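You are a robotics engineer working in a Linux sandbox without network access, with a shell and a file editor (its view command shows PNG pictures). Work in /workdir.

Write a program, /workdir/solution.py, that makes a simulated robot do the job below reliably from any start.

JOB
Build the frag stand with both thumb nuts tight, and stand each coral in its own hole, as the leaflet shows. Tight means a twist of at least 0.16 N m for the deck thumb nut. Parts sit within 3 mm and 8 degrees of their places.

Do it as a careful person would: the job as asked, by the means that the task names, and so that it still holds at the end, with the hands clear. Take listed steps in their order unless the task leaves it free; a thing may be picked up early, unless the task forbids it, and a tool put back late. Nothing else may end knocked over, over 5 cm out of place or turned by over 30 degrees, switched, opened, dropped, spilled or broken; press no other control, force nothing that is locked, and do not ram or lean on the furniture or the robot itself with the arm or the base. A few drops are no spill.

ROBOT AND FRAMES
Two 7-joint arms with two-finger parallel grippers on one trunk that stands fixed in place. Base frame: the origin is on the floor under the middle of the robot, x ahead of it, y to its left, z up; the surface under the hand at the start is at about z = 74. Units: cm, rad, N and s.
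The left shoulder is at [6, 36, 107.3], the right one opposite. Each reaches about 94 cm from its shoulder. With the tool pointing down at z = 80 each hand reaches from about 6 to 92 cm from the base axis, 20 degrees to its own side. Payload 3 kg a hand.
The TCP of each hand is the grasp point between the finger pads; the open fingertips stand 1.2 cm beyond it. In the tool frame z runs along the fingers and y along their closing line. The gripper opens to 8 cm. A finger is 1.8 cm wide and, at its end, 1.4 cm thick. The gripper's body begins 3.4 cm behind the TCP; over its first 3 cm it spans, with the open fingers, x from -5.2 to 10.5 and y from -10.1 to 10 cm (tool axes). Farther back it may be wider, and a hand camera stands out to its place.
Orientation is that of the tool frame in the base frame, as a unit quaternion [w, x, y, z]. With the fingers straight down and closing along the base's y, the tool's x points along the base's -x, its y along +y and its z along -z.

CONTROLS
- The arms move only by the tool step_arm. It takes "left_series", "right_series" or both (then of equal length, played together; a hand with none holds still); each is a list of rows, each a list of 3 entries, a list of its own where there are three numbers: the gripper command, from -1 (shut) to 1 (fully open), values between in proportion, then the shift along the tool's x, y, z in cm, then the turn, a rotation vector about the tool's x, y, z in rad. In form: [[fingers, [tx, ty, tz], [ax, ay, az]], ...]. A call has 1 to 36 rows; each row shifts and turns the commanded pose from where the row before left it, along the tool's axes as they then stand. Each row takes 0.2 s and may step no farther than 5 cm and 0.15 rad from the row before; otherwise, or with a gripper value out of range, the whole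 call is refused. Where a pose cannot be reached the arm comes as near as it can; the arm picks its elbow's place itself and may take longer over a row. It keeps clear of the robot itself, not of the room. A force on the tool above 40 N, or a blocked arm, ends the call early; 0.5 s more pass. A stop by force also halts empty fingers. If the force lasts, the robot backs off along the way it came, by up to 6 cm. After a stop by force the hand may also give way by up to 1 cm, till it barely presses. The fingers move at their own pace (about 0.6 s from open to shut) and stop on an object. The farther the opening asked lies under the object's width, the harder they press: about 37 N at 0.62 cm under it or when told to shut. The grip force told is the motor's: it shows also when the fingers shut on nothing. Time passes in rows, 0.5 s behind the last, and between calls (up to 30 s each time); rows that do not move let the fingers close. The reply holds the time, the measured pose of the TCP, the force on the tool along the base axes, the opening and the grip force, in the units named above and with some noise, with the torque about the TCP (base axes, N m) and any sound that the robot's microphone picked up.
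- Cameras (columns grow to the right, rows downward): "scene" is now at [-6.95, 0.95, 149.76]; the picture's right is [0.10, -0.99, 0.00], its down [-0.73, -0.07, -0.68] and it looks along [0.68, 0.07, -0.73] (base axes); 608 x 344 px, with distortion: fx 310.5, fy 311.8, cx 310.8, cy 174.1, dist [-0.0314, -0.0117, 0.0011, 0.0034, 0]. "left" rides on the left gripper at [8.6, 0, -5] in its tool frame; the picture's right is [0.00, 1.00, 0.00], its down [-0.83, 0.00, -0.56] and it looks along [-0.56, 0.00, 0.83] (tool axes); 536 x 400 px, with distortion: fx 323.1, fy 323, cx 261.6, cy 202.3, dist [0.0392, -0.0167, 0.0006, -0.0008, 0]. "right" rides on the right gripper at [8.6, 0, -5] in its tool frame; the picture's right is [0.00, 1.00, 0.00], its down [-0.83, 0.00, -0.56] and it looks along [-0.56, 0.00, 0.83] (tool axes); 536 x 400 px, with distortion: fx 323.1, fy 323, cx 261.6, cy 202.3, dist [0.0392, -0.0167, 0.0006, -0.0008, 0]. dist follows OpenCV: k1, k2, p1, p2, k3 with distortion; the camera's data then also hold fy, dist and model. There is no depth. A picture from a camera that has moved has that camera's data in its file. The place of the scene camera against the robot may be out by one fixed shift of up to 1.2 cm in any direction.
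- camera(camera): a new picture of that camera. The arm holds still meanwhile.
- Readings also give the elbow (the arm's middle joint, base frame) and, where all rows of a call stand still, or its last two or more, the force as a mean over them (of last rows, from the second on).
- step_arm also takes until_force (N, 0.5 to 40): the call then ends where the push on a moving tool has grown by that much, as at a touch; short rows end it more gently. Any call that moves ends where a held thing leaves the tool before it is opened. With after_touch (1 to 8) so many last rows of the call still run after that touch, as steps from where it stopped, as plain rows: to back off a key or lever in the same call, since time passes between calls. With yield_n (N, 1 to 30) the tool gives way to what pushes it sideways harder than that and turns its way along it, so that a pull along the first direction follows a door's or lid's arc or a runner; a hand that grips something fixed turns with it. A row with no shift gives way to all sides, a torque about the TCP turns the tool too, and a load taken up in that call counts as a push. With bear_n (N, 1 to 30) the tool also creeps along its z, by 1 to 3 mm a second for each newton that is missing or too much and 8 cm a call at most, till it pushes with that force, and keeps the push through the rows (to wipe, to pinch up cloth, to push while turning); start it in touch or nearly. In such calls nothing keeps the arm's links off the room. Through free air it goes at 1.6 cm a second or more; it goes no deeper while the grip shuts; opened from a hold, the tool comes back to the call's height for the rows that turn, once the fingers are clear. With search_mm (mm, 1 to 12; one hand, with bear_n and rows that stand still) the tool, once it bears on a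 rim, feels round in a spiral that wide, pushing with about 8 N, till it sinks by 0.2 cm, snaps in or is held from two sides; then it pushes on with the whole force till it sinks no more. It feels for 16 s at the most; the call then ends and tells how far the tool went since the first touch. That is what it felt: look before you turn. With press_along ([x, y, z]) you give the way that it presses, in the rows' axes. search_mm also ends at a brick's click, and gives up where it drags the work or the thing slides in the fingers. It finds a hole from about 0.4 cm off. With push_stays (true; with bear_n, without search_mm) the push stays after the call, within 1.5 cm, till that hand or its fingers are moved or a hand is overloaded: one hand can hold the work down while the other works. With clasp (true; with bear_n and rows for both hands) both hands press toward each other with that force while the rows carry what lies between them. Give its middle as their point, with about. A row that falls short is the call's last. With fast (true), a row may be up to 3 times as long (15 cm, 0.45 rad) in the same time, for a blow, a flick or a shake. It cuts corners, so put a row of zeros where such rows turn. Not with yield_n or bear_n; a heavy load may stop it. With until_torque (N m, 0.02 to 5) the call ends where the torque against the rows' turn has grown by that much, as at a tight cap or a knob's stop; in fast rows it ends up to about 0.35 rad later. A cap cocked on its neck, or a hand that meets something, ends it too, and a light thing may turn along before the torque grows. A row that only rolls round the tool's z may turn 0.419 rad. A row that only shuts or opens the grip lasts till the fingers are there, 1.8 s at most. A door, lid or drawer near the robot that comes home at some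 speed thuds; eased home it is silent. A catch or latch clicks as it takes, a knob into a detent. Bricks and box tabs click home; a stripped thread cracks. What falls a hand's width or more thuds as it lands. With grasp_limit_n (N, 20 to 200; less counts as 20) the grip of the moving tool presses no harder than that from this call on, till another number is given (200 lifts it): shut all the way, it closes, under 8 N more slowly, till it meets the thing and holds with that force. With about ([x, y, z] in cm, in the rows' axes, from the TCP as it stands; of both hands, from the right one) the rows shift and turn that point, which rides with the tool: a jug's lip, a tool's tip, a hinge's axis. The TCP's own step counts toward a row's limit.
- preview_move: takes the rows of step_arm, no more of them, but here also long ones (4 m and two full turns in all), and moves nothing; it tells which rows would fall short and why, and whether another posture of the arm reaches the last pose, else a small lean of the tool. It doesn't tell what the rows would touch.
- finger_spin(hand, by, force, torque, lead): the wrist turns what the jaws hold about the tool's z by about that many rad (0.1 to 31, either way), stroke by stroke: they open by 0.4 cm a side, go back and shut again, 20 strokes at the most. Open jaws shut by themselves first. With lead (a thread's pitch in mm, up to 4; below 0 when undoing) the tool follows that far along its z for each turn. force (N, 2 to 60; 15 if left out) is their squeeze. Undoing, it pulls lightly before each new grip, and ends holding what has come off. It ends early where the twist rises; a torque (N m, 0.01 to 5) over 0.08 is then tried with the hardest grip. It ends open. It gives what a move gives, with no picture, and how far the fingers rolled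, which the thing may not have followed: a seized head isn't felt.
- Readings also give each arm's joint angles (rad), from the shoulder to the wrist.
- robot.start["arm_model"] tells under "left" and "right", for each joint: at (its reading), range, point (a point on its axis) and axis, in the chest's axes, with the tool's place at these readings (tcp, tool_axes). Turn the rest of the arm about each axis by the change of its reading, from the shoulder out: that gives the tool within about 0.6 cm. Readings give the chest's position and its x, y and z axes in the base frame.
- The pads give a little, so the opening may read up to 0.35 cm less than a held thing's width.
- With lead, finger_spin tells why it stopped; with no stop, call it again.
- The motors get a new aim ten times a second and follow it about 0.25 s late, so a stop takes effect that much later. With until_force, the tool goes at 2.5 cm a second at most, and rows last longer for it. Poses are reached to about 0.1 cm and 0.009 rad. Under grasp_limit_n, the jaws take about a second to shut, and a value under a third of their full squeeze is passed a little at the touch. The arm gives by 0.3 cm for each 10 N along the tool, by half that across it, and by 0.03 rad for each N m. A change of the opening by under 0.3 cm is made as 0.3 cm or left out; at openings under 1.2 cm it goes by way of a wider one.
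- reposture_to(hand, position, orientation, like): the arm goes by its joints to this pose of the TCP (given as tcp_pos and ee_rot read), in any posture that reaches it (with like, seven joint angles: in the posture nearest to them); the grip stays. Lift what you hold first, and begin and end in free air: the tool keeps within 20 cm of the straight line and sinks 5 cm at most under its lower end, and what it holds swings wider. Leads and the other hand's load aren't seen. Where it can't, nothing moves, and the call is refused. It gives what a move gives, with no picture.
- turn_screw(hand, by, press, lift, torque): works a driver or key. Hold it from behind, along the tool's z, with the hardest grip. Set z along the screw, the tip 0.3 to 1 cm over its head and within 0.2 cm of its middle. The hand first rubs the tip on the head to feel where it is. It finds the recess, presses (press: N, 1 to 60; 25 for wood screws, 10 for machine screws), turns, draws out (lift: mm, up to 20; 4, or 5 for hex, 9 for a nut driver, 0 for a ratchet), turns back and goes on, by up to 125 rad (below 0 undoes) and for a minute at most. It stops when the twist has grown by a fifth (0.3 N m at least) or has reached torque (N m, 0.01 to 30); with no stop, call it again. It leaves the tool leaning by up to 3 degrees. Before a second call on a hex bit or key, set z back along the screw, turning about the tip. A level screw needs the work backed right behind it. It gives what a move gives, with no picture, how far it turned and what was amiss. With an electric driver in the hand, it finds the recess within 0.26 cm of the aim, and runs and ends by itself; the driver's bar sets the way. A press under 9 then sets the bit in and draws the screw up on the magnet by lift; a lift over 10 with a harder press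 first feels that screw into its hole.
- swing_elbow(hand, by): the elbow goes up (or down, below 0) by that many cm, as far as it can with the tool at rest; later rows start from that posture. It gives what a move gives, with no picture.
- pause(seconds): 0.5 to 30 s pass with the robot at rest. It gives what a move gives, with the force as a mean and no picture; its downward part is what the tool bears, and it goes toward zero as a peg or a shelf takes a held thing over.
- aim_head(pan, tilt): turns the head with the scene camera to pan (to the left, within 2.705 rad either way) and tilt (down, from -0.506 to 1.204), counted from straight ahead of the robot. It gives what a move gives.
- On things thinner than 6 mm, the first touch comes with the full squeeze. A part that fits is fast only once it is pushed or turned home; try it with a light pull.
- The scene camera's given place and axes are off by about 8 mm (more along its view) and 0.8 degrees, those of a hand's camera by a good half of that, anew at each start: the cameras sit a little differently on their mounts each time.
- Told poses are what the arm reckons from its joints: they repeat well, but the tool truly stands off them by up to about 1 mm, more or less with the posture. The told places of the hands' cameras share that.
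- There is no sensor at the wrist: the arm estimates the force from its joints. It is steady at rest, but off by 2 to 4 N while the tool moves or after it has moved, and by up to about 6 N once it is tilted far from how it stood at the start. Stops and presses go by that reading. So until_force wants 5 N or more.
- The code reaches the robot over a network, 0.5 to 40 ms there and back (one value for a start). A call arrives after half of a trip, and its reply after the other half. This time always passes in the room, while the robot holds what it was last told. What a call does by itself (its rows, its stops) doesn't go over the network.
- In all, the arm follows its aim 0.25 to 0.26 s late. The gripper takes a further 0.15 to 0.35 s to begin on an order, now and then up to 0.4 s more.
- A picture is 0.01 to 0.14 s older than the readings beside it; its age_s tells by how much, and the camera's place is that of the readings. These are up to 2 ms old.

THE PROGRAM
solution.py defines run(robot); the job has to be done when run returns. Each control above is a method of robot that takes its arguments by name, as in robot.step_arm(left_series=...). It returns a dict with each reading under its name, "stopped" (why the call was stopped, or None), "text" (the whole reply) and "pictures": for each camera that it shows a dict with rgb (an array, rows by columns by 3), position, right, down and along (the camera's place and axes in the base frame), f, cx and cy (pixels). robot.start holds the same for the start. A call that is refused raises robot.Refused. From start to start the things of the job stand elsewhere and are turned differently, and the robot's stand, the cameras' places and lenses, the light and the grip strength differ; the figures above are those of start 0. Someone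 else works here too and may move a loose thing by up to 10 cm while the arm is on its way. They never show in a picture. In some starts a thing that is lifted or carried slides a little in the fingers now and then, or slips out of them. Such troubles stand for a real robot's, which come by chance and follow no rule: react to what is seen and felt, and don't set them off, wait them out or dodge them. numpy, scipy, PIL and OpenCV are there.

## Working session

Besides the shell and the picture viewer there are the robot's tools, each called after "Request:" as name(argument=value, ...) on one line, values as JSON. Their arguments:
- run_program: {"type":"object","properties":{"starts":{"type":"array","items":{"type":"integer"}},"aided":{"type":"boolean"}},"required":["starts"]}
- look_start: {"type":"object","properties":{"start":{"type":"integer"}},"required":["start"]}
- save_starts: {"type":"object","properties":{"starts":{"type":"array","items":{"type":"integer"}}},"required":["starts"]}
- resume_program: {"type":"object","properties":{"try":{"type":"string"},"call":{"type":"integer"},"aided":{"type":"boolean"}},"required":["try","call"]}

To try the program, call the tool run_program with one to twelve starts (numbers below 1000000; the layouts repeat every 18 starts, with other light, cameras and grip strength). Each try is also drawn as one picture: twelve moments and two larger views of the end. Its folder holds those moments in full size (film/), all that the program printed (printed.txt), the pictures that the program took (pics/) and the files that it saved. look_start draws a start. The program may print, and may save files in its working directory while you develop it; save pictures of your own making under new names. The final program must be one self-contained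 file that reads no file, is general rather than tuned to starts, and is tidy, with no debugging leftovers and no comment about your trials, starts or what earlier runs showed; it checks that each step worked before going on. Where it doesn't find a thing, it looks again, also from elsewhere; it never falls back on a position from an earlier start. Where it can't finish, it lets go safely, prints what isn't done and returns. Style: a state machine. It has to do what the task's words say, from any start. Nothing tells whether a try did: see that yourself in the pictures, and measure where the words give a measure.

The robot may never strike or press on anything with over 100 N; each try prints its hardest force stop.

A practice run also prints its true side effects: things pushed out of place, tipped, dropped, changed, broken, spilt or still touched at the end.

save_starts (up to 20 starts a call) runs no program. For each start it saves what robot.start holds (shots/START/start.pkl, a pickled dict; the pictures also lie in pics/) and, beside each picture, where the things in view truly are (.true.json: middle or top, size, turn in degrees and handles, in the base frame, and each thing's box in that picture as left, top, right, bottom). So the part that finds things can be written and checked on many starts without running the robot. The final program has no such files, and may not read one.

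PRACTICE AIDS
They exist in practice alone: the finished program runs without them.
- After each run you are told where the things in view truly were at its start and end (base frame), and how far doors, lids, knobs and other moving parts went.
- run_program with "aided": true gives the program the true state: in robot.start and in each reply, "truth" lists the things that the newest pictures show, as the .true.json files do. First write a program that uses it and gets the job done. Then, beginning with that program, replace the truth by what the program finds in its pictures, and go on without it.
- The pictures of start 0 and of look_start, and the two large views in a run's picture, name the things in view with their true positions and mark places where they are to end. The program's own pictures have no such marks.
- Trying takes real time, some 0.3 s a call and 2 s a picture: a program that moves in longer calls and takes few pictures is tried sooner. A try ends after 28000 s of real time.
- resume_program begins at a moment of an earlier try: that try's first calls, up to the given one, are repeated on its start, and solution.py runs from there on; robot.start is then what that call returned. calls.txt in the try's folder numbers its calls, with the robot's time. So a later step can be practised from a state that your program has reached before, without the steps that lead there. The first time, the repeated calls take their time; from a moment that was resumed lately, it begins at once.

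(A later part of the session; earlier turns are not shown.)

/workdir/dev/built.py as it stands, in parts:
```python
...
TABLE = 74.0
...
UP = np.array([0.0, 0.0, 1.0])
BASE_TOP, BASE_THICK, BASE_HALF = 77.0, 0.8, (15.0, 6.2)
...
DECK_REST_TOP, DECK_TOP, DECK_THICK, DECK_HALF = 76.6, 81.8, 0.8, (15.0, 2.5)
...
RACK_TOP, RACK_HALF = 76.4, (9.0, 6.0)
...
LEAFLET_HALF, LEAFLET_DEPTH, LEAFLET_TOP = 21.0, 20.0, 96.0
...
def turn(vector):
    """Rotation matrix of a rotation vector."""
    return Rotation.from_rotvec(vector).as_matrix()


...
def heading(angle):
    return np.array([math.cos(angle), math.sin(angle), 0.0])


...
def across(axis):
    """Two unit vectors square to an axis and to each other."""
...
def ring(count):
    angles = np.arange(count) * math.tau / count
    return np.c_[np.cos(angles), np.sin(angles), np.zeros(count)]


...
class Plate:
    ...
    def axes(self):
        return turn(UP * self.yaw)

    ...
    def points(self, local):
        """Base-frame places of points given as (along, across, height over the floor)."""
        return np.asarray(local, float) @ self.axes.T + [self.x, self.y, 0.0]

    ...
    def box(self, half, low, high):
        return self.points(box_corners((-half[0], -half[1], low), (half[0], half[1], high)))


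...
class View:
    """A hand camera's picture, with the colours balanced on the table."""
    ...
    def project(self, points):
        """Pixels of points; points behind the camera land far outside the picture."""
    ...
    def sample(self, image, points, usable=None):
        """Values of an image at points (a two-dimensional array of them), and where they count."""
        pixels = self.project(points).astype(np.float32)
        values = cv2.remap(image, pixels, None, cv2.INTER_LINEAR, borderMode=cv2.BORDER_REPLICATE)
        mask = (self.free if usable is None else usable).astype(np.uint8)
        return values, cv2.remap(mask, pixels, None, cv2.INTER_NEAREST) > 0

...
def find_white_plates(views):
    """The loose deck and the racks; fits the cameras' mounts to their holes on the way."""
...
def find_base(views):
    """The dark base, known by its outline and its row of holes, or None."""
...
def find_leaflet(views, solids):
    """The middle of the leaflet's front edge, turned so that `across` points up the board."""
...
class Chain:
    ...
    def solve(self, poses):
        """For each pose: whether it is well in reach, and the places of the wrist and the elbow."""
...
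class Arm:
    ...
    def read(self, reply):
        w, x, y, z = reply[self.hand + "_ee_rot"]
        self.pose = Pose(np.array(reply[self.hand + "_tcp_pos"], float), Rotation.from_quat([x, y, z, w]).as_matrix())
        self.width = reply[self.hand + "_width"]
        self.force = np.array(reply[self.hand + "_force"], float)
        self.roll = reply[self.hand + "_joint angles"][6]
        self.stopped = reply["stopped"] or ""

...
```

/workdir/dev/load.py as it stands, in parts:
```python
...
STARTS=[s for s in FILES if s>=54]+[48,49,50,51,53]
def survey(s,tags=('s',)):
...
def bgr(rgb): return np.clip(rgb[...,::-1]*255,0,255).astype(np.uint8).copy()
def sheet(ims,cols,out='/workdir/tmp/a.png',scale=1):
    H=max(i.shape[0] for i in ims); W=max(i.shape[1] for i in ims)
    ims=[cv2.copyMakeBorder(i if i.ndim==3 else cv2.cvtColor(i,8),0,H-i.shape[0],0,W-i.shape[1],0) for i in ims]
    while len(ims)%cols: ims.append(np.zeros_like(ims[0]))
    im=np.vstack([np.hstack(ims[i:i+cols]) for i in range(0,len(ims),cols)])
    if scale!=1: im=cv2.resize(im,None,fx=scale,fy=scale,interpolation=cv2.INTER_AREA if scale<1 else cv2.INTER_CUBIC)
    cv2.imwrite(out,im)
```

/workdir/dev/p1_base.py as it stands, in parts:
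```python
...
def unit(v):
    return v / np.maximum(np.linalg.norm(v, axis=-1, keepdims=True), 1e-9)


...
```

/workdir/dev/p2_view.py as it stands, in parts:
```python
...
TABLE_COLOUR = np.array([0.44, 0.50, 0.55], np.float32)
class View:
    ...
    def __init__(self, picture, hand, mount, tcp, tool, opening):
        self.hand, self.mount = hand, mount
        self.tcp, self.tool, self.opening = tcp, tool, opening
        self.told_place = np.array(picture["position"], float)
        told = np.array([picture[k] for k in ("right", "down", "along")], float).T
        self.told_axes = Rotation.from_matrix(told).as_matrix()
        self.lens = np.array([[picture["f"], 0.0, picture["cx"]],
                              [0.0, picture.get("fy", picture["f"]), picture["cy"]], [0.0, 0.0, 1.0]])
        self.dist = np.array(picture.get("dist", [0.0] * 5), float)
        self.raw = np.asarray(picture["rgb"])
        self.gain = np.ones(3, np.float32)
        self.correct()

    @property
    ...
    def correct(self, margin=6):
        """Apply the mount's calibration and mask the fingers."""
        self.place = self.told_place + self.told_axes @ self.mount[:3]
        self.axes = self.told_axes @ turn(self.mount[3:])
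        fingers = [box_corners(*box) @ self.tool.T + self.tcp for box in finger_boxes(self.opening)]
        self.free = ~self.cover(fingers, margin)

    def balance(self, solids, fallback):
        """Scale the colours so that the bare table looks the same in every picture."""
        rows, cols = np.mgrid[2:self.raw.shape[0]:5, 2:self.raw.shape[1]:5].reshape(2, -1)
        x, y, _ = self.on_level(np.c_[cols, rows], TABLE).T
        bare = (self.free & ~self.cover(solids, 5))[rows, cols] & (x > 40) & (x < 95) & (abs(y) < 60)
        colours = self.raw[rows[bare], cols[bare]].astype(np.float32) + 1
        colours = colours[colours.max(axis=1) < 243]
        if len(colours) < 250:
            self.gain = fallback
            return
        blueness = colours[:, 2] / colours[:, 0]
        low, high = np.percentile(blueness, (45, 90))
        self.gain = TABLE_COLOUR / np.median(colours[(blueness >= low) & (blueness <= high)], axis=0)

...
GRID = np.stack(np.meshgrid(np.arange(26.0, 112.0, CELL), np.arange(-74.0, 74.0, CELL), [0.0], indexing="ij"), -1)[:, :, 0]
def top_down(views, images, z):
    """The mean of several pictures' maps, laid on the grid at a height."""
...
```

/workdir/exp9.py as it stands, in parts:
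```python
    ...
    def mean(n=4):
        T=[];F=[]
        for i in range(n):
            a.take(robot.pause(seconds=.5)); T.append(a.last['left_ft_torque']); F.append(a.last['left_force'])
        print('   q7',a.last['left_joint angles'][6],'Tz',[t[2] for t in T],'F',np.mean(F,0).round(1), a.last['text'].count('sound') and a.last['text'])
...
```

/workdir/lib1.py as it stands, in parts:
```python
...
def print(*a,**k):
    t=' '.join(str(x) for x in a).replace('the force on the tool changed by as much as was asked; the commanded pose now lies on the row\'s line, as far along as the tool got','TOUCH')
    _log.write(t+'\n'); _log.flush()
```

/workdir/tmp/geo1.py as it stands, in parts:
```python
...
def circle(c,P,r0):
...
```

View /workdir/tmp/a.png

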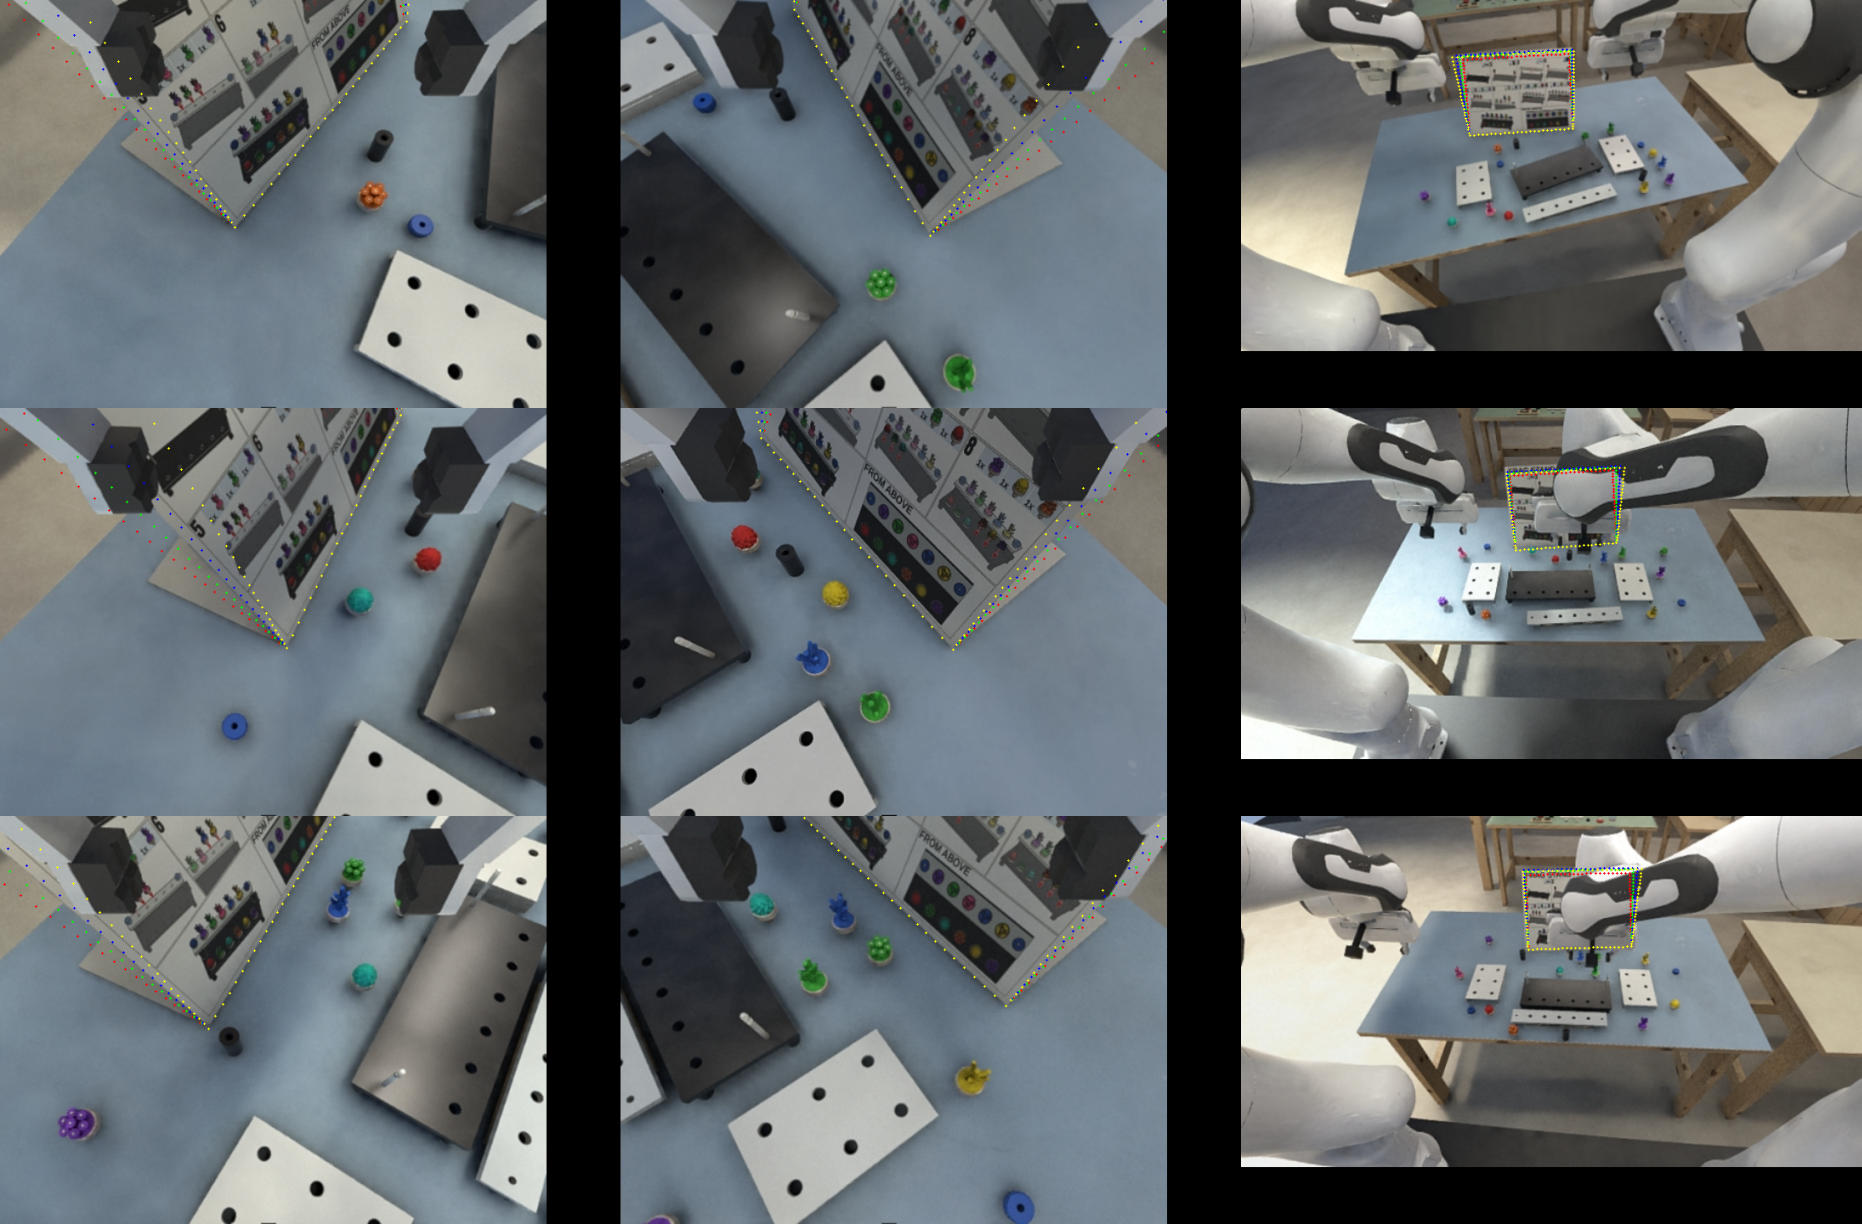

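```bash
cd /workdir && cat > tmp/t9.py <<'E'
import sys; sys.path.insert(0,'/workdir/dev')
from load import *
ims=[]
for s in STARTS[:12]:
    views,truth=survey(s); deck,racks=find_white_plates(views); b=find_base(views)
    solids=[b.box(BASE_HALF,74,77),deck.box(DECK_HALF,74,76.6)]+[r.box(RACK_HALF,74,76.4) for r in racks]
    L=find_leaflet(views,solids)
    best=[]
    G=[cv2.GaussianBlur(v.rgb,(0,0),1.0) for v in views]
    for ang in np.arange(50,80,1.):
      for hw in (20.6,20.8,21,21.2):
        sc=0
        for v,g in zip(views,G):
            for sg in (-1,1):
                t=np.arange(2,22,.5)
                P=L.points(np.c_[np.full(len(t),sg*hw),t*np.cos(np.radians(ang)),74+t*np.sin(np.radians(ang))])
                n=L.axes[:,0]*.12
                val,seen=v.sample(g,np.stack([P-n,P+n],1))
                sc+=(np.minimum(np.abs(val[:,0]-val[:,1]).sum(1),.15)*seen.all(1)).sum()
        best.append((sc,ang,hw))
    print(s,np.array(sorted(best)[::-1][:3]).ravel())
    if s in (55,59):
      d=pickle.load(open(f'shots/{s%18}/start.pkl','rb'))
      sv=View(d['pictures']['scene'],'left',np.zeros(6),np.zeros(3),np.eye(3),0); sv.gain=np.ones(3,np.float32)/255
      im=cv2.resize(bgr(sv.rgb),None,fx=4,fy=4,interpolation=cv2.INTER_CUBIC); ang=max(best)[1]
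      dv,dz=29.7*np.cos(np.radians(ang)),29.7*np.sin(np.radians(ang))
      P=L.points([[-21,0,74],[21,0,74],[21,dv,74+dz],[-21,dv,74+dz],[-21,0,74]])
      for a,c in zip(P,P[1:]):
          for q in sv.project(np.linspace(a,c,25))*4+1.5: cv2.circle(im,tuple(q.round().astype(int).tolist()),2,(0,0,255),-1)
      ims.append(im[100:700,700:1600])
sheet(ims,2)
E
python3 tmp/t9.py
```

```text
54 [ 9.31 71.   21.    9.22 70.   21.    9.14 73.   21.  ]
55 [17.   62.   21.   16.74 61.   21.   16.66 64.   21.2 ]
56 [ 9.09 79.   21.    9.01 65.   20.8   8.93 66.   20.8 ]
57 [13.93 63.   21.   13.47 62.   21.   13.35 64.   21.  ]
58 [10.57 72.   20.8  10.44 78.   20.8  10.35 73.   20.8 ]
59 [24.58 61.   20.8  24.52 63.   21.   23.21 62.   21.  ]
60 [ 9.62 76.   21.    9.41 73.   20.8   9.38 79.   21.  ]
61 [12.79 59.   20.8  12.6  60.   20.8  12.51 58.   20.8 ]
62 [15.84 63.   21.   15.25 62.   21.   15.24 64.   21.  ]
63 [18.71 62.   21.   18.5  63.   21.   17.66 64.   21.  ]
64 [22.81 61.   20.6  22.16 62.   20.6  21.45 63.   20.6 ]
65 [11.09 61.   20.6  10.88 63.   20.6  10.85 62.   20.6 ]
```

View /workdir/tmp/a.png

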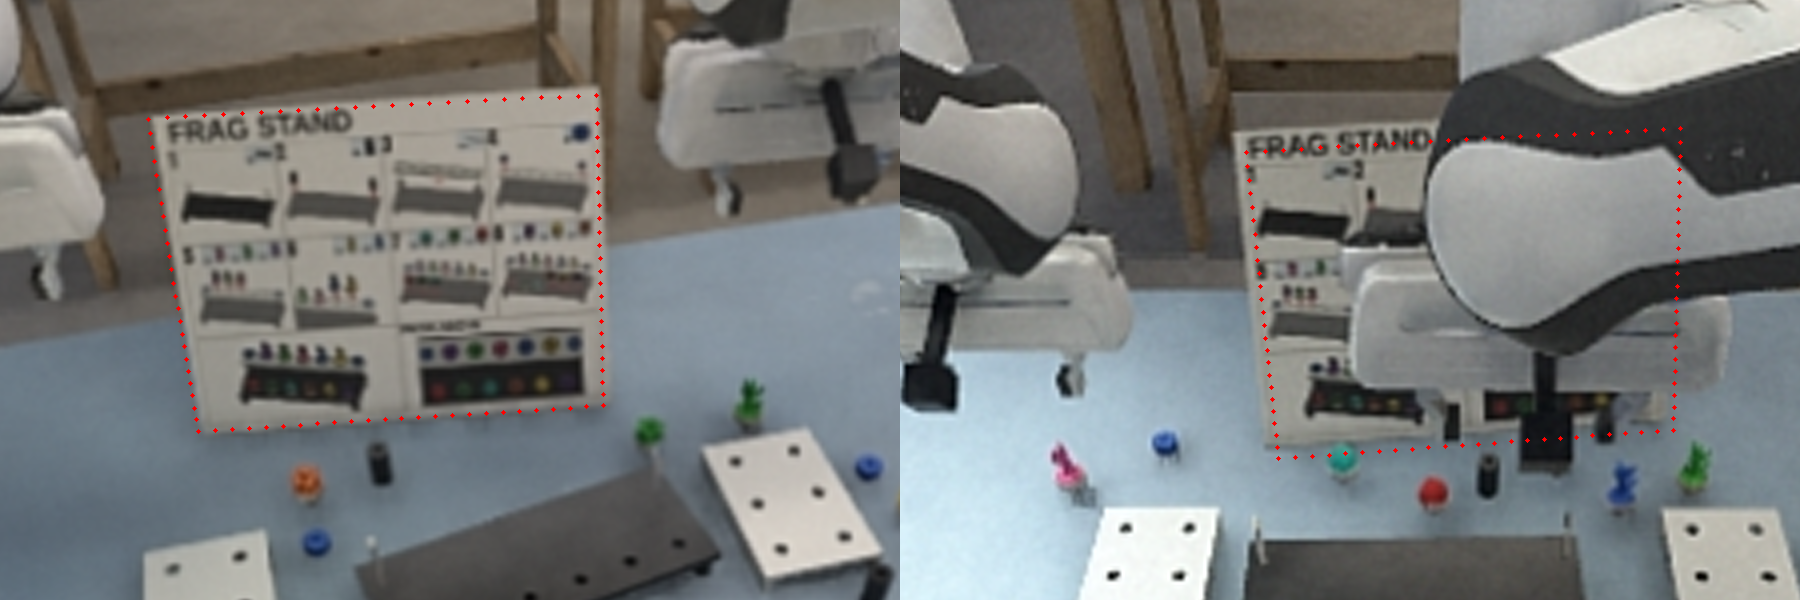

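```bash
cd /workdir && sed -i 's/^LEAFLET_HALF, LEAFLET_DEPTH, LEAFLET_TOP = .*/LEAFLET_HALF, LEAFLET_DEPTH, LEAFLET_TOP = 21.0, 14.3, 101.0/' dev/p1_base.py && cat > tmp/t10.py <<'E'
import sys; sys.path.insert(0,'/workdir/dev')
from load import *
ims=[]
for s in (48,51,53):
    views,truth=survey(s,None)
    if s==48:
        for k,t in truth.items(): print(k,t)
    for v in views:
        if v.tag in truth and len(ims)<12:
            c=v.project(np.array(truth[v.tag]['centre'])); x,y=np.clip(c.astype(int)-70,0,None)
            ims.append(cv2.resize(bgr(v.rgb)[y:y+140,x:x+140],(280,280),interpolation=cv2.INTER_CUBIC))
views,truth=survey(54)
for k,t in truth.items():
    for t in (t if isinstance(t,list) else [t]):
        if max(t['size'])>8: continue
        c=np.array(t['centre']); v=min((v for v in views if v.sample(v.rgb,c[None,None])[1].all() and (abs(v.project(c)-[268,200])<[225,160]).all()),key=lambda v:np.linalg.norm(v.place-c)*(1+abs(unit(v.place-c)[2])))
        x,y=np.clip(v.project(c).astype(int)-35,0,None)
        ims.append(cv2.resize(bgr(v.rgb)[y:y+70,x:x+70],(280,280),interpolation=cv2.INTER_CUBIC))
sheet(ims,7)
E
python3 tmp/t10.py; ls runs/008_start0/pics runs/009_start0/pics runs/010_start0/pics | head -70
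```

```text
frag stand base {'name': 'frag stand base', 'centre': [63.6, 10.5, 78.3], 'size': [30.0, 12.4, 8.7], 'yaw': -92.0, 'tilt': 0, 'foot_top_z': [74.0, 82.7]}
upper deck {'name': 'upper deck', 'centre': [48.7, 8.5, 76.2], 'size': [30.0, 5.0, 0.8], 'yaw': -82.0, 'tilt': 0, 'foot_top_z': [75.8, 76.6]}
deck spacer [{'name': 'deck spacer', 'centre': [77.8, 15.2, 76.0], 'size': [2.2, 2.1, 4.0], 'yaw': 97.0, 'tilt': 0, 'foot_top_z': [74.0, 78.0]}, {'name': 'deck spacer', 'centre': [58.9, -32.4, 76.0], 'size': [2.2, 2.1, 4.0], 'yaw': -142.0, 'tilt': 0, 'foot_top_z': [74.0, 78.0]}]
purple branch coral {'name': 'purple branch coral', 'centre': [63.9, -28.1, 75.4], 'size': [3.0, 3.0, 6.5], 'yaw': -165.0, 'tilt': 91, 'foot_top_z': [73.6, 77.3]}
green branch coral {'name': 'green branch coral', 'centre': [48.7, -32.5, 77.3], 'size': [3.1, 3.0, 6.5], 'yaw': 130.0, 'tilt': 0, 'foot_top_z': [74.0, 80.5]}
pink branch coral {'name': 'pink branch coral', 'centre': [76.1, 3.9, 77.3], 'size': [3.0, 3.0, 6.6], 'yaw': 11.0, 'tilt': 0, 'foot_top_z': [74.0, 80.6]}
blue branch coral {'name': 'blue branch coral', 'centre': [81.3, -16.7, 77.3], 'size': [3.1, 3.0, 6.5], 'yaw': -94.0, 'tilt': 0, 'foot_top_z': [74.0, 80.5]}
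yellow branch coral {'name': 'yellow branch coral', 'centre': [69.9, -30.1, 77.3], 'size': [3.1, 3.0, 6.5], 'yaw': 43.0, 'tilt': 0, 'foot_top_z': [74.0, 80.5]}
red dome coral {'name': 'red dome coral', 'centre': [71.0, 53.2, 76.2], 'size': [3.0, 3.0, 4.4], 'yaw': -155.0, 'tilt': 0, 'foot_top_z': [74.0, 78.4]}
green polyp coral {'name': 'green polyp coral', 'centre': [49.3, -12.6, 76.1], 'size': [3.0, 3.0, 4.2], 'yaw': 10.0, 'tilt': 0, 'foot_top_z': [74.0, 78.2]}
teal dome coral {'name': 'teal dome coral', 'centre': [54.9, 44.7, 76.2], 'size': [3.0, 3.0, 4.4], 'yaw': -164.0, 'tilt': 0, 'foot_top_z': [74.0, 78.4]}
orange polyp coral {'name': 'orange polyp coral', 'centre': [76.0, 24.4, 76.1], 'size': [3.0, 3.0, 4.2], 'yaw': -161.0, 'tilt': 0, 'foot_top_z': [74.0, 78.2]}
yellow dome coral {'name': 'yellow dome coral', 'centre': [76.9, -5.7, 76.2], 'size': [3.0, 3.0, 4.4], 'yaw': -93.0, 'tilt': 0, 'foot_top_z': [74.0, 78.4]}
purple polyp coral {'name': 'purple polyp coral', 'centre': [51.9, 25.1, 76.1], 'size': [3.0, 3.0, 4.2], 'yaw': 133.0, 'tilt': 151, 'foot_top_z': [73.3, 78.8]}
deck thumb nut [{'name': 'deck thumb nut', 'centre': [61.9, 46.1, 74.8], 'size': [2.5, 2.4, 1.7], 'yaw': -17.0, 'tilt': 0, 'foot_top_z': [74.0, 75.7]}]
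runs/008_start0/pics:
000_left.json
000_left.png
000_right.json
000_right.png
000_scene.json
000_scene.png
003_right.json
003_right.png
007_right.json
007_right.png
013_right.json
013_right.png
022_right.json
022_right.png
026_right.json
026_right.png
031_right.json
031_right.png
036_right.json
036_right.png
044_right.json
044_right.png
054_right.json
054_right.png
058_right.json
058_right.png
067_right.json
067_right.png
072_right.json
072_right.png
081_right.json
081_right.png
087_right.json
087_right.png
091_right.json
091_right.png

runs/009_start0/pics:
000_left.json
000_left.png
000_right.json
000_right.png
000_scene.json
000_scene.png
012_right.json
012_right.png
026_left.json
026_left.png
036_right.json
036_right.png
039_right.json
039_right.png
047_right.json
047_right.png
050_right.json
050_right.png
053_right.json
053_right.png
061_left.json
061_left.png
065_left.json
065_left.png
068_left.json
068_left.png
071_left.json
071_left.png
074_left.json
074_left.png
077_left.json
```

View /workdir/tmp/a.png

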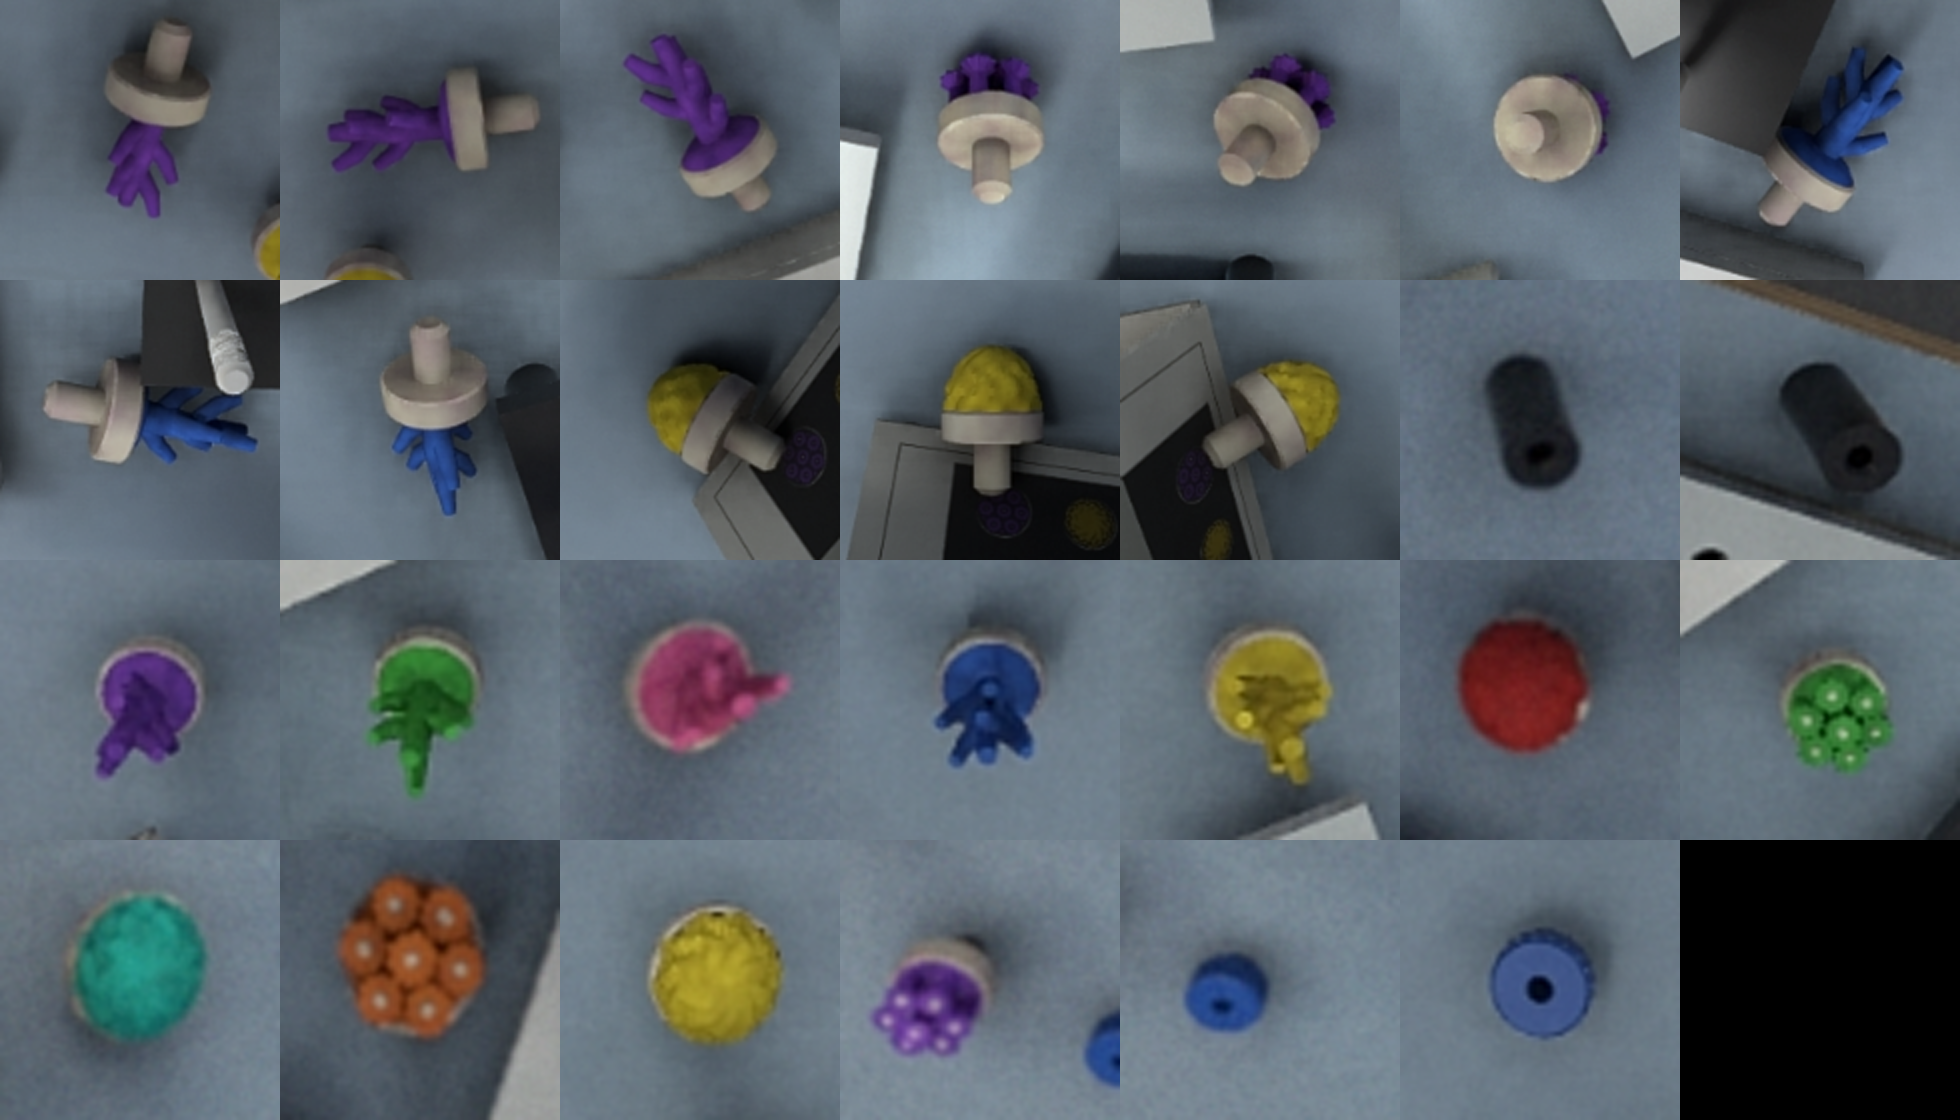

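```bash
cd /workdir && cat > dev/p4_parts.py <<'E'
# ---------------------------------------------------------------- corals, nuts and spacers

HUES = {"red": 1, "orange": 23, "yellow": 52, "green": 118, "teal": 173, "blue": 222, "purple": 267, "pink": 334}

# Each shape is a stack of cylinders: bottom, top, radius, how solid, how coloured, how bare.
PLUG = ((0.0, 1.6, 0.54, 1, 0, 1), (1.6, 2.4, 1.5, 1, 0, 1))
SHAPES = {kind: np.array(layers, np.float32) for kind, layers in {
    "branch": PLUG + ((2.4, 2.55, 1.3, 1, 1, 0), (2.55, 5.8, 0.5, 0.9, 1, 0), (3.4, 6.4, 1.1, 0.4, 1, 0)),
    "dome": PLUG + ((2.4, 3.2, 1.38, 1, 1, 0), (3.2, 3.8, 1.17, 1, 1, 0), (3.8, 4.25, 0.75, 1, 1, 0)),
    "polyp": PLUG + ((2.4, 2.55, 1.3, 1, 1, 0), (2.55, 3.5, 1.05, 0.8, 1, 0), (3.5, 4.05, 1.33, 0.85, 0.95, 0)),
    "nut": ((0.0, 0.5, 0.7, 1, 1, 0), (0.5, 1.7, 1.22, 1, 1, 0)),
    "spacer": ((0.0, 4.0, 1.08, 1, 1, 0),)}.items()}
HEIGHTS = {"branch": 6.6, "dome": 4.4, "polyp": 4.2, "nut": 1.7, "spacer": 4.0}


@dataclass
class Body:
    """A round part: the middle of its bottom and its axis."""
    kind: str
    colour: str
    foot: np.ndarray
    axis: np.ndarray

    def at(self, height):
        return self.foot + self.axis * height

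    @property
    def middle(self):
        return self.at(HEIGHTS[self.kind] / 2)

    @property
    def tilt(self):
        return math.acos(np.clip(self.axis[2], -1, 1))

    def placed(self, middle, axis):
        return Body(self.kind, self.colour, middle - axis * HEIGHTS[self.kind] / 2, axis)


def colour_maps(view, colour):
    """How far each pixel shows a colour, a bare plug, and some other strong colour."""
    if colour not in view.maps:
        rgb = cv2.GaussianBlur(view.rgb, (0, 0), 0.6)
        hue, saturation, value = cv2.split(cv2.cvtColor(rgb, cv2.COLOR_RGB2HSV))
        vivid = np.clip((saturation - 0.33) / 0.14, 0, 1) * np.clip(value / 0.06 - 1, 0, 1)
        if colour == "black":
            own = np.clip((0.7 - rgb[..., 2] / TABLE_COLOUR[2]) / 0.2, 0, 1) * (saturation < 0.55) * (1 - vivid * (value > 0.2))
        else:
            gaps = abs((np.arange(361)[:, None] - list(HUES.values()) + 180) % 360 - 180)
            own = vivid * (gaps.argmin(axis=1) == list(HUES).index(colour))[hue.astype(int)]
        warmth = (rgb[..., 0] - rgb[..., 2]) / (rgb[..., 0] + rgb[..., 2] + 0.03)
        bare = np.clip((warmth + 0.06) / 0.08, 0, 1) * (1 - vivid)
        view.maps[colour] = np.dstack([own, bare, vivid * (1 - own) * (own < 0.01)]).astype(np.float16)
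    return view.maps[colour].astype(np.float32)


class Sight:
    """The rays of some pictures round a place, and what each of them shows."""

    def __init__(self, views, colour, centre, scenery, pitch, radius=3.9):
        span = np.arange(-radius, radius + 0.01, pitch)
        a, b = (g[np.hypot(*np.meshgrid(span, span)) <= radius] for g in np.meshgrid(span, span))
        parts = [np.zeros((0, 10))]
        for view in views:
            first, second = across(unit(centre - view.place))
            points = centre + np.outer(a, first) + np.outer(b, second)
            values, seen = (found[0] for found in view.sample(colour_maps(view, colour), points[None]))
            rays = unit(points - view.place)
            over, hidden = scenery.screens(points, rays)
            sharp = min(1.0, 30.0 / np.linalg.norm(centre - view.place)) ** 2
            weight = sharp * seen * (1 - values[:, 2]) * np.where(hidden, values[:, 0], 1)
            if colour == "black":
                weights = np.c_[weight * ~(over & (values[:, 0] > 0.1)), np.zeros(len(a))]
            else:
                plain = ~over & seen
                murky = plain.any() and np.mean(values[plain, 1] > 0.5) > 0.45
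                weights = np.c_[weight, weight * plain * (0.0 if murky else 0.7)]
            parts.append(np.c_[points - centre, rays, values[:, :2], weights][weights[:, 0] > 0.01])
        table = np.concatenate(parts).astype(np.float32).T.copy()
        self.centre, self.pitch = centre, pitch
        self.points, self.rays, self.shown, self.weights = table[:3], table[3:6], table[6:8], table[8:]

    def paint(self, bodies, soft):
        """What the rays would show of each of several placings of one body: colour, then plug."""
        bottom, top, radius, solid, coloured, bare = SHAPES[bodies[0].kind].T[:, :, None, None]
        feet = np.array([body.foot - self.centre for body in bodies], np.float32)
        axes = np.array([body.axis for body in bodies], np.float32)
        cos = axes @ self.rays
        sin = np.sqrt(np.maximum(1 - cos * cos, 1e-5))
        depth = -feet @ self.rays
        depth += (self.points * self.rays).sum(axis=0)
        up = (axes @ self.points - (axes * feet).sum(axis=1)[:, None] - depth * cos) / sin
        square = (self.points ** 2).sum(axis=0) - 2 * feet @ self.points + (feet ** 2).sum(axis=1)[:, None]
        side = np.sqrt(np.maximum(square - depth * depth - up * up, 1e-5))
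        beyond = abs(up - (top + bottom) / 2 * sin) - (top - bottom) / 2 * sin
        flat = radius * np.maximum(abs(cos), 0.03)
        p, q = np.maximum(beyond, 0) / flat, side / radius
        size = np.sqrt(p * p + q * q)
        gap = size * (size - 1) / np.sqrt((p / flat) ** 2 + (q / radius) ** 2)
        gap = np.maximum(np.maximum(gap, side - radius), beyond - flat)
        covers = solid * np.clip(0.5 - gap / (2 * soft), 0, 1)
        tints, images = np.stack([coloured, bare], axis=1), []
        for order in (1, -1):
            image = np.zeros((2, *cos.shape), np.float32)
            for cover, tint in zip(covers[::order], tints[::order]):
                image += cover * (tint - image)
            images.append(image)
        return np.where(cos < 0, *images).swapaxes(0, 1)

    def scores(self, bodies, soft=0.15):
        """Agreement, from 0 to 1, of each placing with the pictures."""
        painted = self.paint(bodies, soft)
        return (2 * (self.weights * painted * self.shown).sum(axis=(1, 2))
                / ((self.weights * (painted ** 2 + self.shown ** 2)).sum(axis=(1, 2)) + 0.3 / self.pitch ** 2))

    def fit(self, body, freedoms, softs):
        """The placing that suits the pictures best; each freedom is a likely shift and turn."""
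        def shifted(values):
            change = values @ freedoms
            return body.placed(body.middle + change[:3], turn(change[3:]) @ body.axis)

        values, nudges = np.zeros(len(freedoms)), np.diag(0.04 / np.linalg.norm(freedoms * [1, 1, 1, 2, 2, 2], axis=1))
        root = np.sqrt(self.weights).ravel() * self.pitch / 0.06
        for soft in softs:
            painted = self.paint([shifted(values + nudge) for nudge in (0 * values, *nudges)], soft)
            painted = painted.reshape(len(painted), -1)
            slopes = (painted[1:] - painted[0]) / nudges.diagonal()[:, None] * root
            misses = (self.shown.ravel() - painted[0]) * root
            values = values + np.linalg.solve(slopes @ slopes.T + np.eye(len(values)), slopes @ misses - values)
        return shifted(values)


SLIDING = np.eye(6)[:2] * 2.0


def tumbling(body):
    return np.r_[np.eye(6)[:3] * 2.0, np.c_[np.zeros((2, 3)), across(body.axis)]]


def nearest_views(views, point, count):
    showing = [view for view in views if view.sample(view.raw, point + ring(4)[None] * 1.2)[1].all()]
    return sorted(showing, key=lambda view: np.linalg.norm(view.place - point))[:count]


def locate(views, kind, colour, spot, scenery):
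    """How a part of this kind stands or lies near a spot, and how well that suits the pictures."""
    views = nearest_views(views, spot, 6)
    level = scenery.level_at(spot)
    rough = Sight(views, colour, spot, scenery, 0.33, 4.6)
    standing = Body(kind, colour, np.array([spot[0], spot[1], level]), UP)
    standing = rough.fit(standing, SLIDING, (0.7, 0.5, 0.3, 0.3))
    best = standing
    if rough.scores([standing], 0.25)[0] < 0.8:
        head = 0.0 if kind in ("nut", "spacer") else 1.2
        axes = [turn(heading(angle) * tilt) @ UP for tilt, count in ((1.6, 12), (2.5, 4))
                for angle in np.arange(count) * math.tau / count]
        tries = [standing.placed(np.array([spot[0], spot[1], level + 1.5]) - head * axis * [1, 1, 0], axis)
                 for axis in axes]
        tries = [tries[i] for i in np.argsort(-rough.scores(tries, 0.6))[:3]]
        tries = [rough.fit(body, tumbling(body), (0.7, 0.6, 0.5, 0.4, 0.3, 0.3)) for body in tries]
        tries = [body for body in tries if body.tilt > 0.3 and body.middle[2] > TABLE]
        best = [standing, *tries][np.argmax(rough.scores([standing, *tries], 0.25) + np.eye(len(tries) + 1)[0] * 0.03)]
    return refine(views, best, scenery)


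def refine(views, body, scenery, softs=(0.3, 0.2, 0.12, 0.12)):
    """Fit a body closely; one that stands is kept standing."""
    sight = Sight(views, body.colour, body.middle, scenery, 0.16)
    body = sight.fit(body, SLIDING if body.tilt == 0 else tumbling(body), softs)
    return body, sight.scores([body])[0]


def colour_spots(views, colour, scenery, count):
    """The places where most pictures show a patch of a colour."""
    maps = [colour_maps(view, colour)[..., 0] for view in views]
    if colour == "black":
        maps = [own * ~view.cover(scenery.solids(), 1) for view, own in zip(views, maps)]
    levels = (75.2, 76.8, 78.5, 80.5, 83.0)
    votes = np.array([top_down(views, maps, z) for z in levels])
    votes = ndimage.gaussian_filter(votes, (0, 1.3, 1.3)) - ndimage.gaussian_filter(votes, (0, 6, 6))
    votes *= scenery.open_ground(GRID)
    peaks = np.argwhere((votes == ndimage.maximum_filter(votes, (9, 11, 11))) & (votes > 0.08))
    peaks = sorted(peaks, key=lambda peak: -votes[tuple(peak)])[:count]
    return [GRID[i, j] + UP * levels[k] for k, i, j in peaks]


def find_bodies(views, colour, kinds, scenery, taken=()):
    """For each wanted kind of one colour its body and score, or None; `taken` places are left out."""
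    spots = [spot for spot in colour_spots(views, colour, scenery, len(kinds) + len(taken) + 2)
             if all(np.linalg.norm((spot - other)[:2]) > 2.2 for other in taken)]
    fits = {(kind, i): locate(views, kind, colour, spot, scenery)
            for kind in set(kinds) for i, spot in enumerate(spots)}
    best = (-1.0, [None] * len(kinds))
    for choice in itertools.product([None, *range(len(spots))], repeat=len(kinds)):
        found = [None if i is None else fits[kind, i] for kind, i in zip(kinds, choice)]
        chosen = [fit for fit in found if fit]
        total = sum(score - 0.45 for _, score in chosen)
        if total > best[0] and all(np.linalg.norm(a.middle - b.middle) > 2.0
                                   for (a, _), (b, _) in itertools.combinations(chosen, 2)):
            best = (total, found)
    return best[1]


E
cat > dev/p3z_scenery.py <<'E'
@dataclass
class Scenery:
    """The large things on the table."""
    base: Plate
    deck: Plate
    racks: list
    leaflet: Plate

    def slabs(self):
        """Each plate with its half sizes and the height of its underside, legs included."""
        under = DECK_TOP - DECK_THICK if self.deck.top == DECK_TOP else TABLE
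        return [(self.base, BASE_HALF, TABLE), (self.deck, DECK_HALF, under),
                *((rack, RACK_HALF, TABLE) for rack in self.racks)]

    def solids(self):
        solids = [plate.box(half, under, plate.top) for plate, half, under in self.slabs()]
        if self.leaflet:
            section = ((0.0, TABLE), (LEAFLET_DEPTH, LEAFLET_TOP), (20.0, TABLE))
            solids.append(self.leaflet.points([(u, v, z) for u in (-LEAFLET_HALF, LEAFLET_HALF) for v, z in section]))
        return solids

    def level_at(self, point):
        """Height of the surface on which a thing seen at a point rests."""
        return max([TABLE] + [plate.top for plate, half, _ in self.slabs()
                              if point[2] > plate.top and (abs(plate.local(point)[:2]) < half).all()])

    def open_ground(self, points):
        """Which points are neither on the leaflet nor behind it."""
        if not self.leaflet:
            return np.ones(points.shape[:-1], bool)
        local = self.leaflet.local(points)
        return (local[..., 1] < 0.5) | (abs(local[..., 0]) > LEAFLET_HALF)

    def screens(self, points, rays):
        """Which rays end on a large thing, and which do so before they reach their points."""
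        def on_level(z):
            return points + rays * ((z - points[:, 2:]) / np.minimum(rays[:, 2:], -1e-3))

        over, hidden = ~self.open_ground(on_level(TABLE) + [0.8, 0.0, 0.0]), np.zeros(len(points), bool)
        for plate, half, _ in self.slabs():
            for z in (plate.top, plate.top - 0.8, plate.top - 1.6):
                inside = (abs(plate.local(on_level(z))[:, :2]) < np.add(half, 0.25)).all(axis=1)
                over |= inside
                hidden |= inside & (points[:, 2] < z)
        return over, hidden


E
python3 - <<'E'
p='/workdir/dev/p2_view.py'; s=open(p).read()
s=s.replace("""        self.gain = np.ones(3, np.float32)
        self.correct()""","""        self.gain = np.ones(3, np.float32)
        self.maps = {}
        self.correct()""")
s=s.replace('''picture."""
        rows, cols''','''picture."""
        self.maps = {}
        rows, cols''')
open(p,'w').write(s)
E
cat >> dev/load.py <<'E'
def scene_of(s,tags=('s',)):
    views,truth=survey(s,tags)
    import os; c=f'/workdir/tmp/scene{s}.pkl'
    if os.path.exists(c):
        sc,m=pickle.load(open(c,'rb'))
        for v in views: v.mount[:]=m[v.hand]; v.correct()
    else:
        sv=[v for v in views if v.tag=='s']
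        deck,racks=find_white_plates(sv); sc=Scenery(find_base(sv),deck,racks,None); sc.leaflet=find_leaflet(sv,sc.solids())
        pickle.dump((sc,{v.hand:v.mount for v in views}),open(c,'wb'))
    for v in views: v.correct(); v.balance(sc.solids(),v.gain)
    return views,truth,sc
KINDS={'red':['dome'],'orange':['polyp'],'yellow':['branch','dome'],'green':['branch','polyp'],'teal':['dome'],'blue':['branch','nut','nut'],'purple':['branch','polyp'],'pink':['branch'],'black':['spacer','spacer']}
def true_of(truth,colour,kind):
    return truth['deck spacer'] if kind=='spacer' else truth['deck thumb nut'] if kind=='nut' else [truth[f'{colour} {kind} coral']]
E
cat > tmp/t11.py <<'E'
import sys; sys.path.insert(0,'/workdir/dev')
from load import *
for s in [int(a) for a in sys.argv[1:]] or STARTS:
    views,truth,sc=scene_of(s); t=time.time(); out=[]; errs=[]; scores=[]
    for colour,kinds in KINDS.items():
        for kind,f in zip(kinds,find_bodies(views,colour,kinds,sc)):
            T=true_of(truth,colour,kind)
            if f is None: out.append(f'MISSING {colour} {kind}'); continue
            b,score=f; tt=min(T,key=lambda t:np.linalg.norm(b.middle-t['centre'])); e=b.middle-tt['centre']; scores.append(score)
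            if kind=='nut' and len(T)==1 and np.linalg.norm(e)>3: 
                if score<.8 or b.tilt: out.append(f'nut2 {b.middle} {score:.2f} tilt {b.tilt:.2f}')
                continue
            errs.append(np.linalg.norm(e[:2]))
            if np.linalg.norm(e)>.2 or tt['tilt'] or b.tilt or score<.75: out.append(f'{colour} {kind} {e} {score:.2f} tilt {np.degrees(b.tilt):.0f}/{tt["tilt"]}')
    print(s,'%.1fs'%(time.time()-t),'err med %.2f max %.2f'%(np.median(errs),max(errs)),'score min %.2f med %.2f'%(min(scores),np.median(scores)),*out,sep=' | ')
E
python3 tmp/t11.py 54 55 62 48
```

```text
54 | 5.1s | err med 0.09 max 0.18 | score min 0.83 med 0.92
55 | 5.0s | err med 0.06 max 0.16 | score min 0.88 med 0.92
62 | 4.7s | err med 0.09 max 0.19 | score min 0.76 med 0.91 | red dome [ 0.   -0.19  0.05] 0.95 tilt 108/109
48 | 3.3s | err med 0.10 max 0.25 | score min 0.79 med 0.92 | blue branch [-0.02  0.25  0.  ] 0.89 tilt 0/0 | purple branch [ 0.12 -0.04 -0.04] 0.91 tilt 94/91 | purple polyp [ 0.04 -0.08 -0.06] 0.97 tilt 155/151
```

```bash
cd /workdir && export OMP_NUM_THREADS=1 OPENBLAS_NUM_THREADS=1; (python3 tmp/t11.py 56 57 58 59 60 61 > tmp/o1 2>&1 &  sleep 2; python3 tmp/t11.py 63 64 65 49 50 51 53 > tmp/o2 2>&1; wait); cat tmp/o1 tmp/o2
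```

```text
56 | 5.4s | err med 0.12 max 0.24 | score min 0.70 med 0.91 | yellow dome [ 0.19 -0.06  0.  ] 0.93 tilt 0/0 | purple polyp [ 0.09 -0.07  0.  ] 0.70 tilt 0/0 | black spacer [0.24 0.03 0.  ] 0.83 tilt 0/0
57 | 5.2s | err med 0.07 max 0.10 | score min 0.64 med 0.92 | orange polyp [-0.03 -0.06  0.  ] 0.64 tilt 0/0 | black spacer [0.07 0.07 0.  ] 0.72 tilt 0/0
58 | 5.1s | err med 0.06 max 0.19 | score min 0.87 med 0.91
59 | 4.3s | err med 0.09 max 0.18 | score min 0.88 med 0.91
60 | 3.7s | err med 0.09 max 0.27 | score min 0.80 med 0.91 | green branch [0.2  0.03 0.  ] 0.92 tilt 0/0 | black spacer [0.16 0.21 0.  ] 0.80 tilt 0/0
61 | 4.4s | err med 0.07 max 0.15 | score min 0.82 med 0.92
63 | 5.7s | err med 0.07 max 31.08 | score min 0.69 med 0.90 | nut2 [79.53 -3.94 74.85] 0.78 tilt 0.00 | blue nut [ 0.01 -0.12  0.05] 0.69 tilt 0/0 | purple branch [-0.05 -0.03  0.  ] 0.73 tilt 0/0 | black spacer [ 3.94 30.83 -0.5 ] 0.82 tilt 147/0
64 | 5.5s | err med 0.06 max 0.16 | score min 0.86 med 0.92 | purple polyp [-0.    0.02  0.12] 0.92 tilt 77/68
65 | 5.3s | err med 0.15 max 0.24 | score min 0.77 med 0.90 | green branch [ 0.16 -0.19  0.  ] 0.92 tilt 0/0 | pink branch [ 0.15 -0.16  0.  ] 0.86 tilt 0/0
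49 | 2.6s | err med 0.09 max 69.22 | score min 0.81 med 0.93 | green polyp [0.27 0.15 0.  ] 0.87 tilt 0/0 | black spacer [ 40.04 -56.47   3.39] 0.81 tilt 122/0
50 | 2.6s | err med 0.08 max 0.24 | score min 0.82 med 0.91 | red dome [ 0.01 -0.24  0.  ] 0.93 tilt 0/0 | blue nut [-0.14 -0.15  0.05] 0.96 tilt 0/0 | pink branch [-0.08 -0.1  -0.09] 0.85 tilt 114/107
51 | 2.6s | err med 0.11 max 16.94 | score min 0.80 med 0.90 | yellow dome [ 0.05 -0.11  0.18] 0.85 tilt 126/116 | blue branch [-0.08  0.07  0.06] 0.91 tilt 99/99 | black spacer [-6.68 15.57 11.27] 0.80 tilt 144/0
53 | 3.4s | err med 0.05 max 35.56 | score min 0.72 med 0.91 | orange polyp [0.01 0.04 0.03] 0.91 tilt 97/96 | yellow branch [-0.05 -0.11  1.66] 0.77 tilt 107/0 | yellow dome [23.7  26.51  0.7 ] 0.75 tilt 0/109 | black spacer [-1.07 -1.74  6.32] 0.72 tilt 167/0
```

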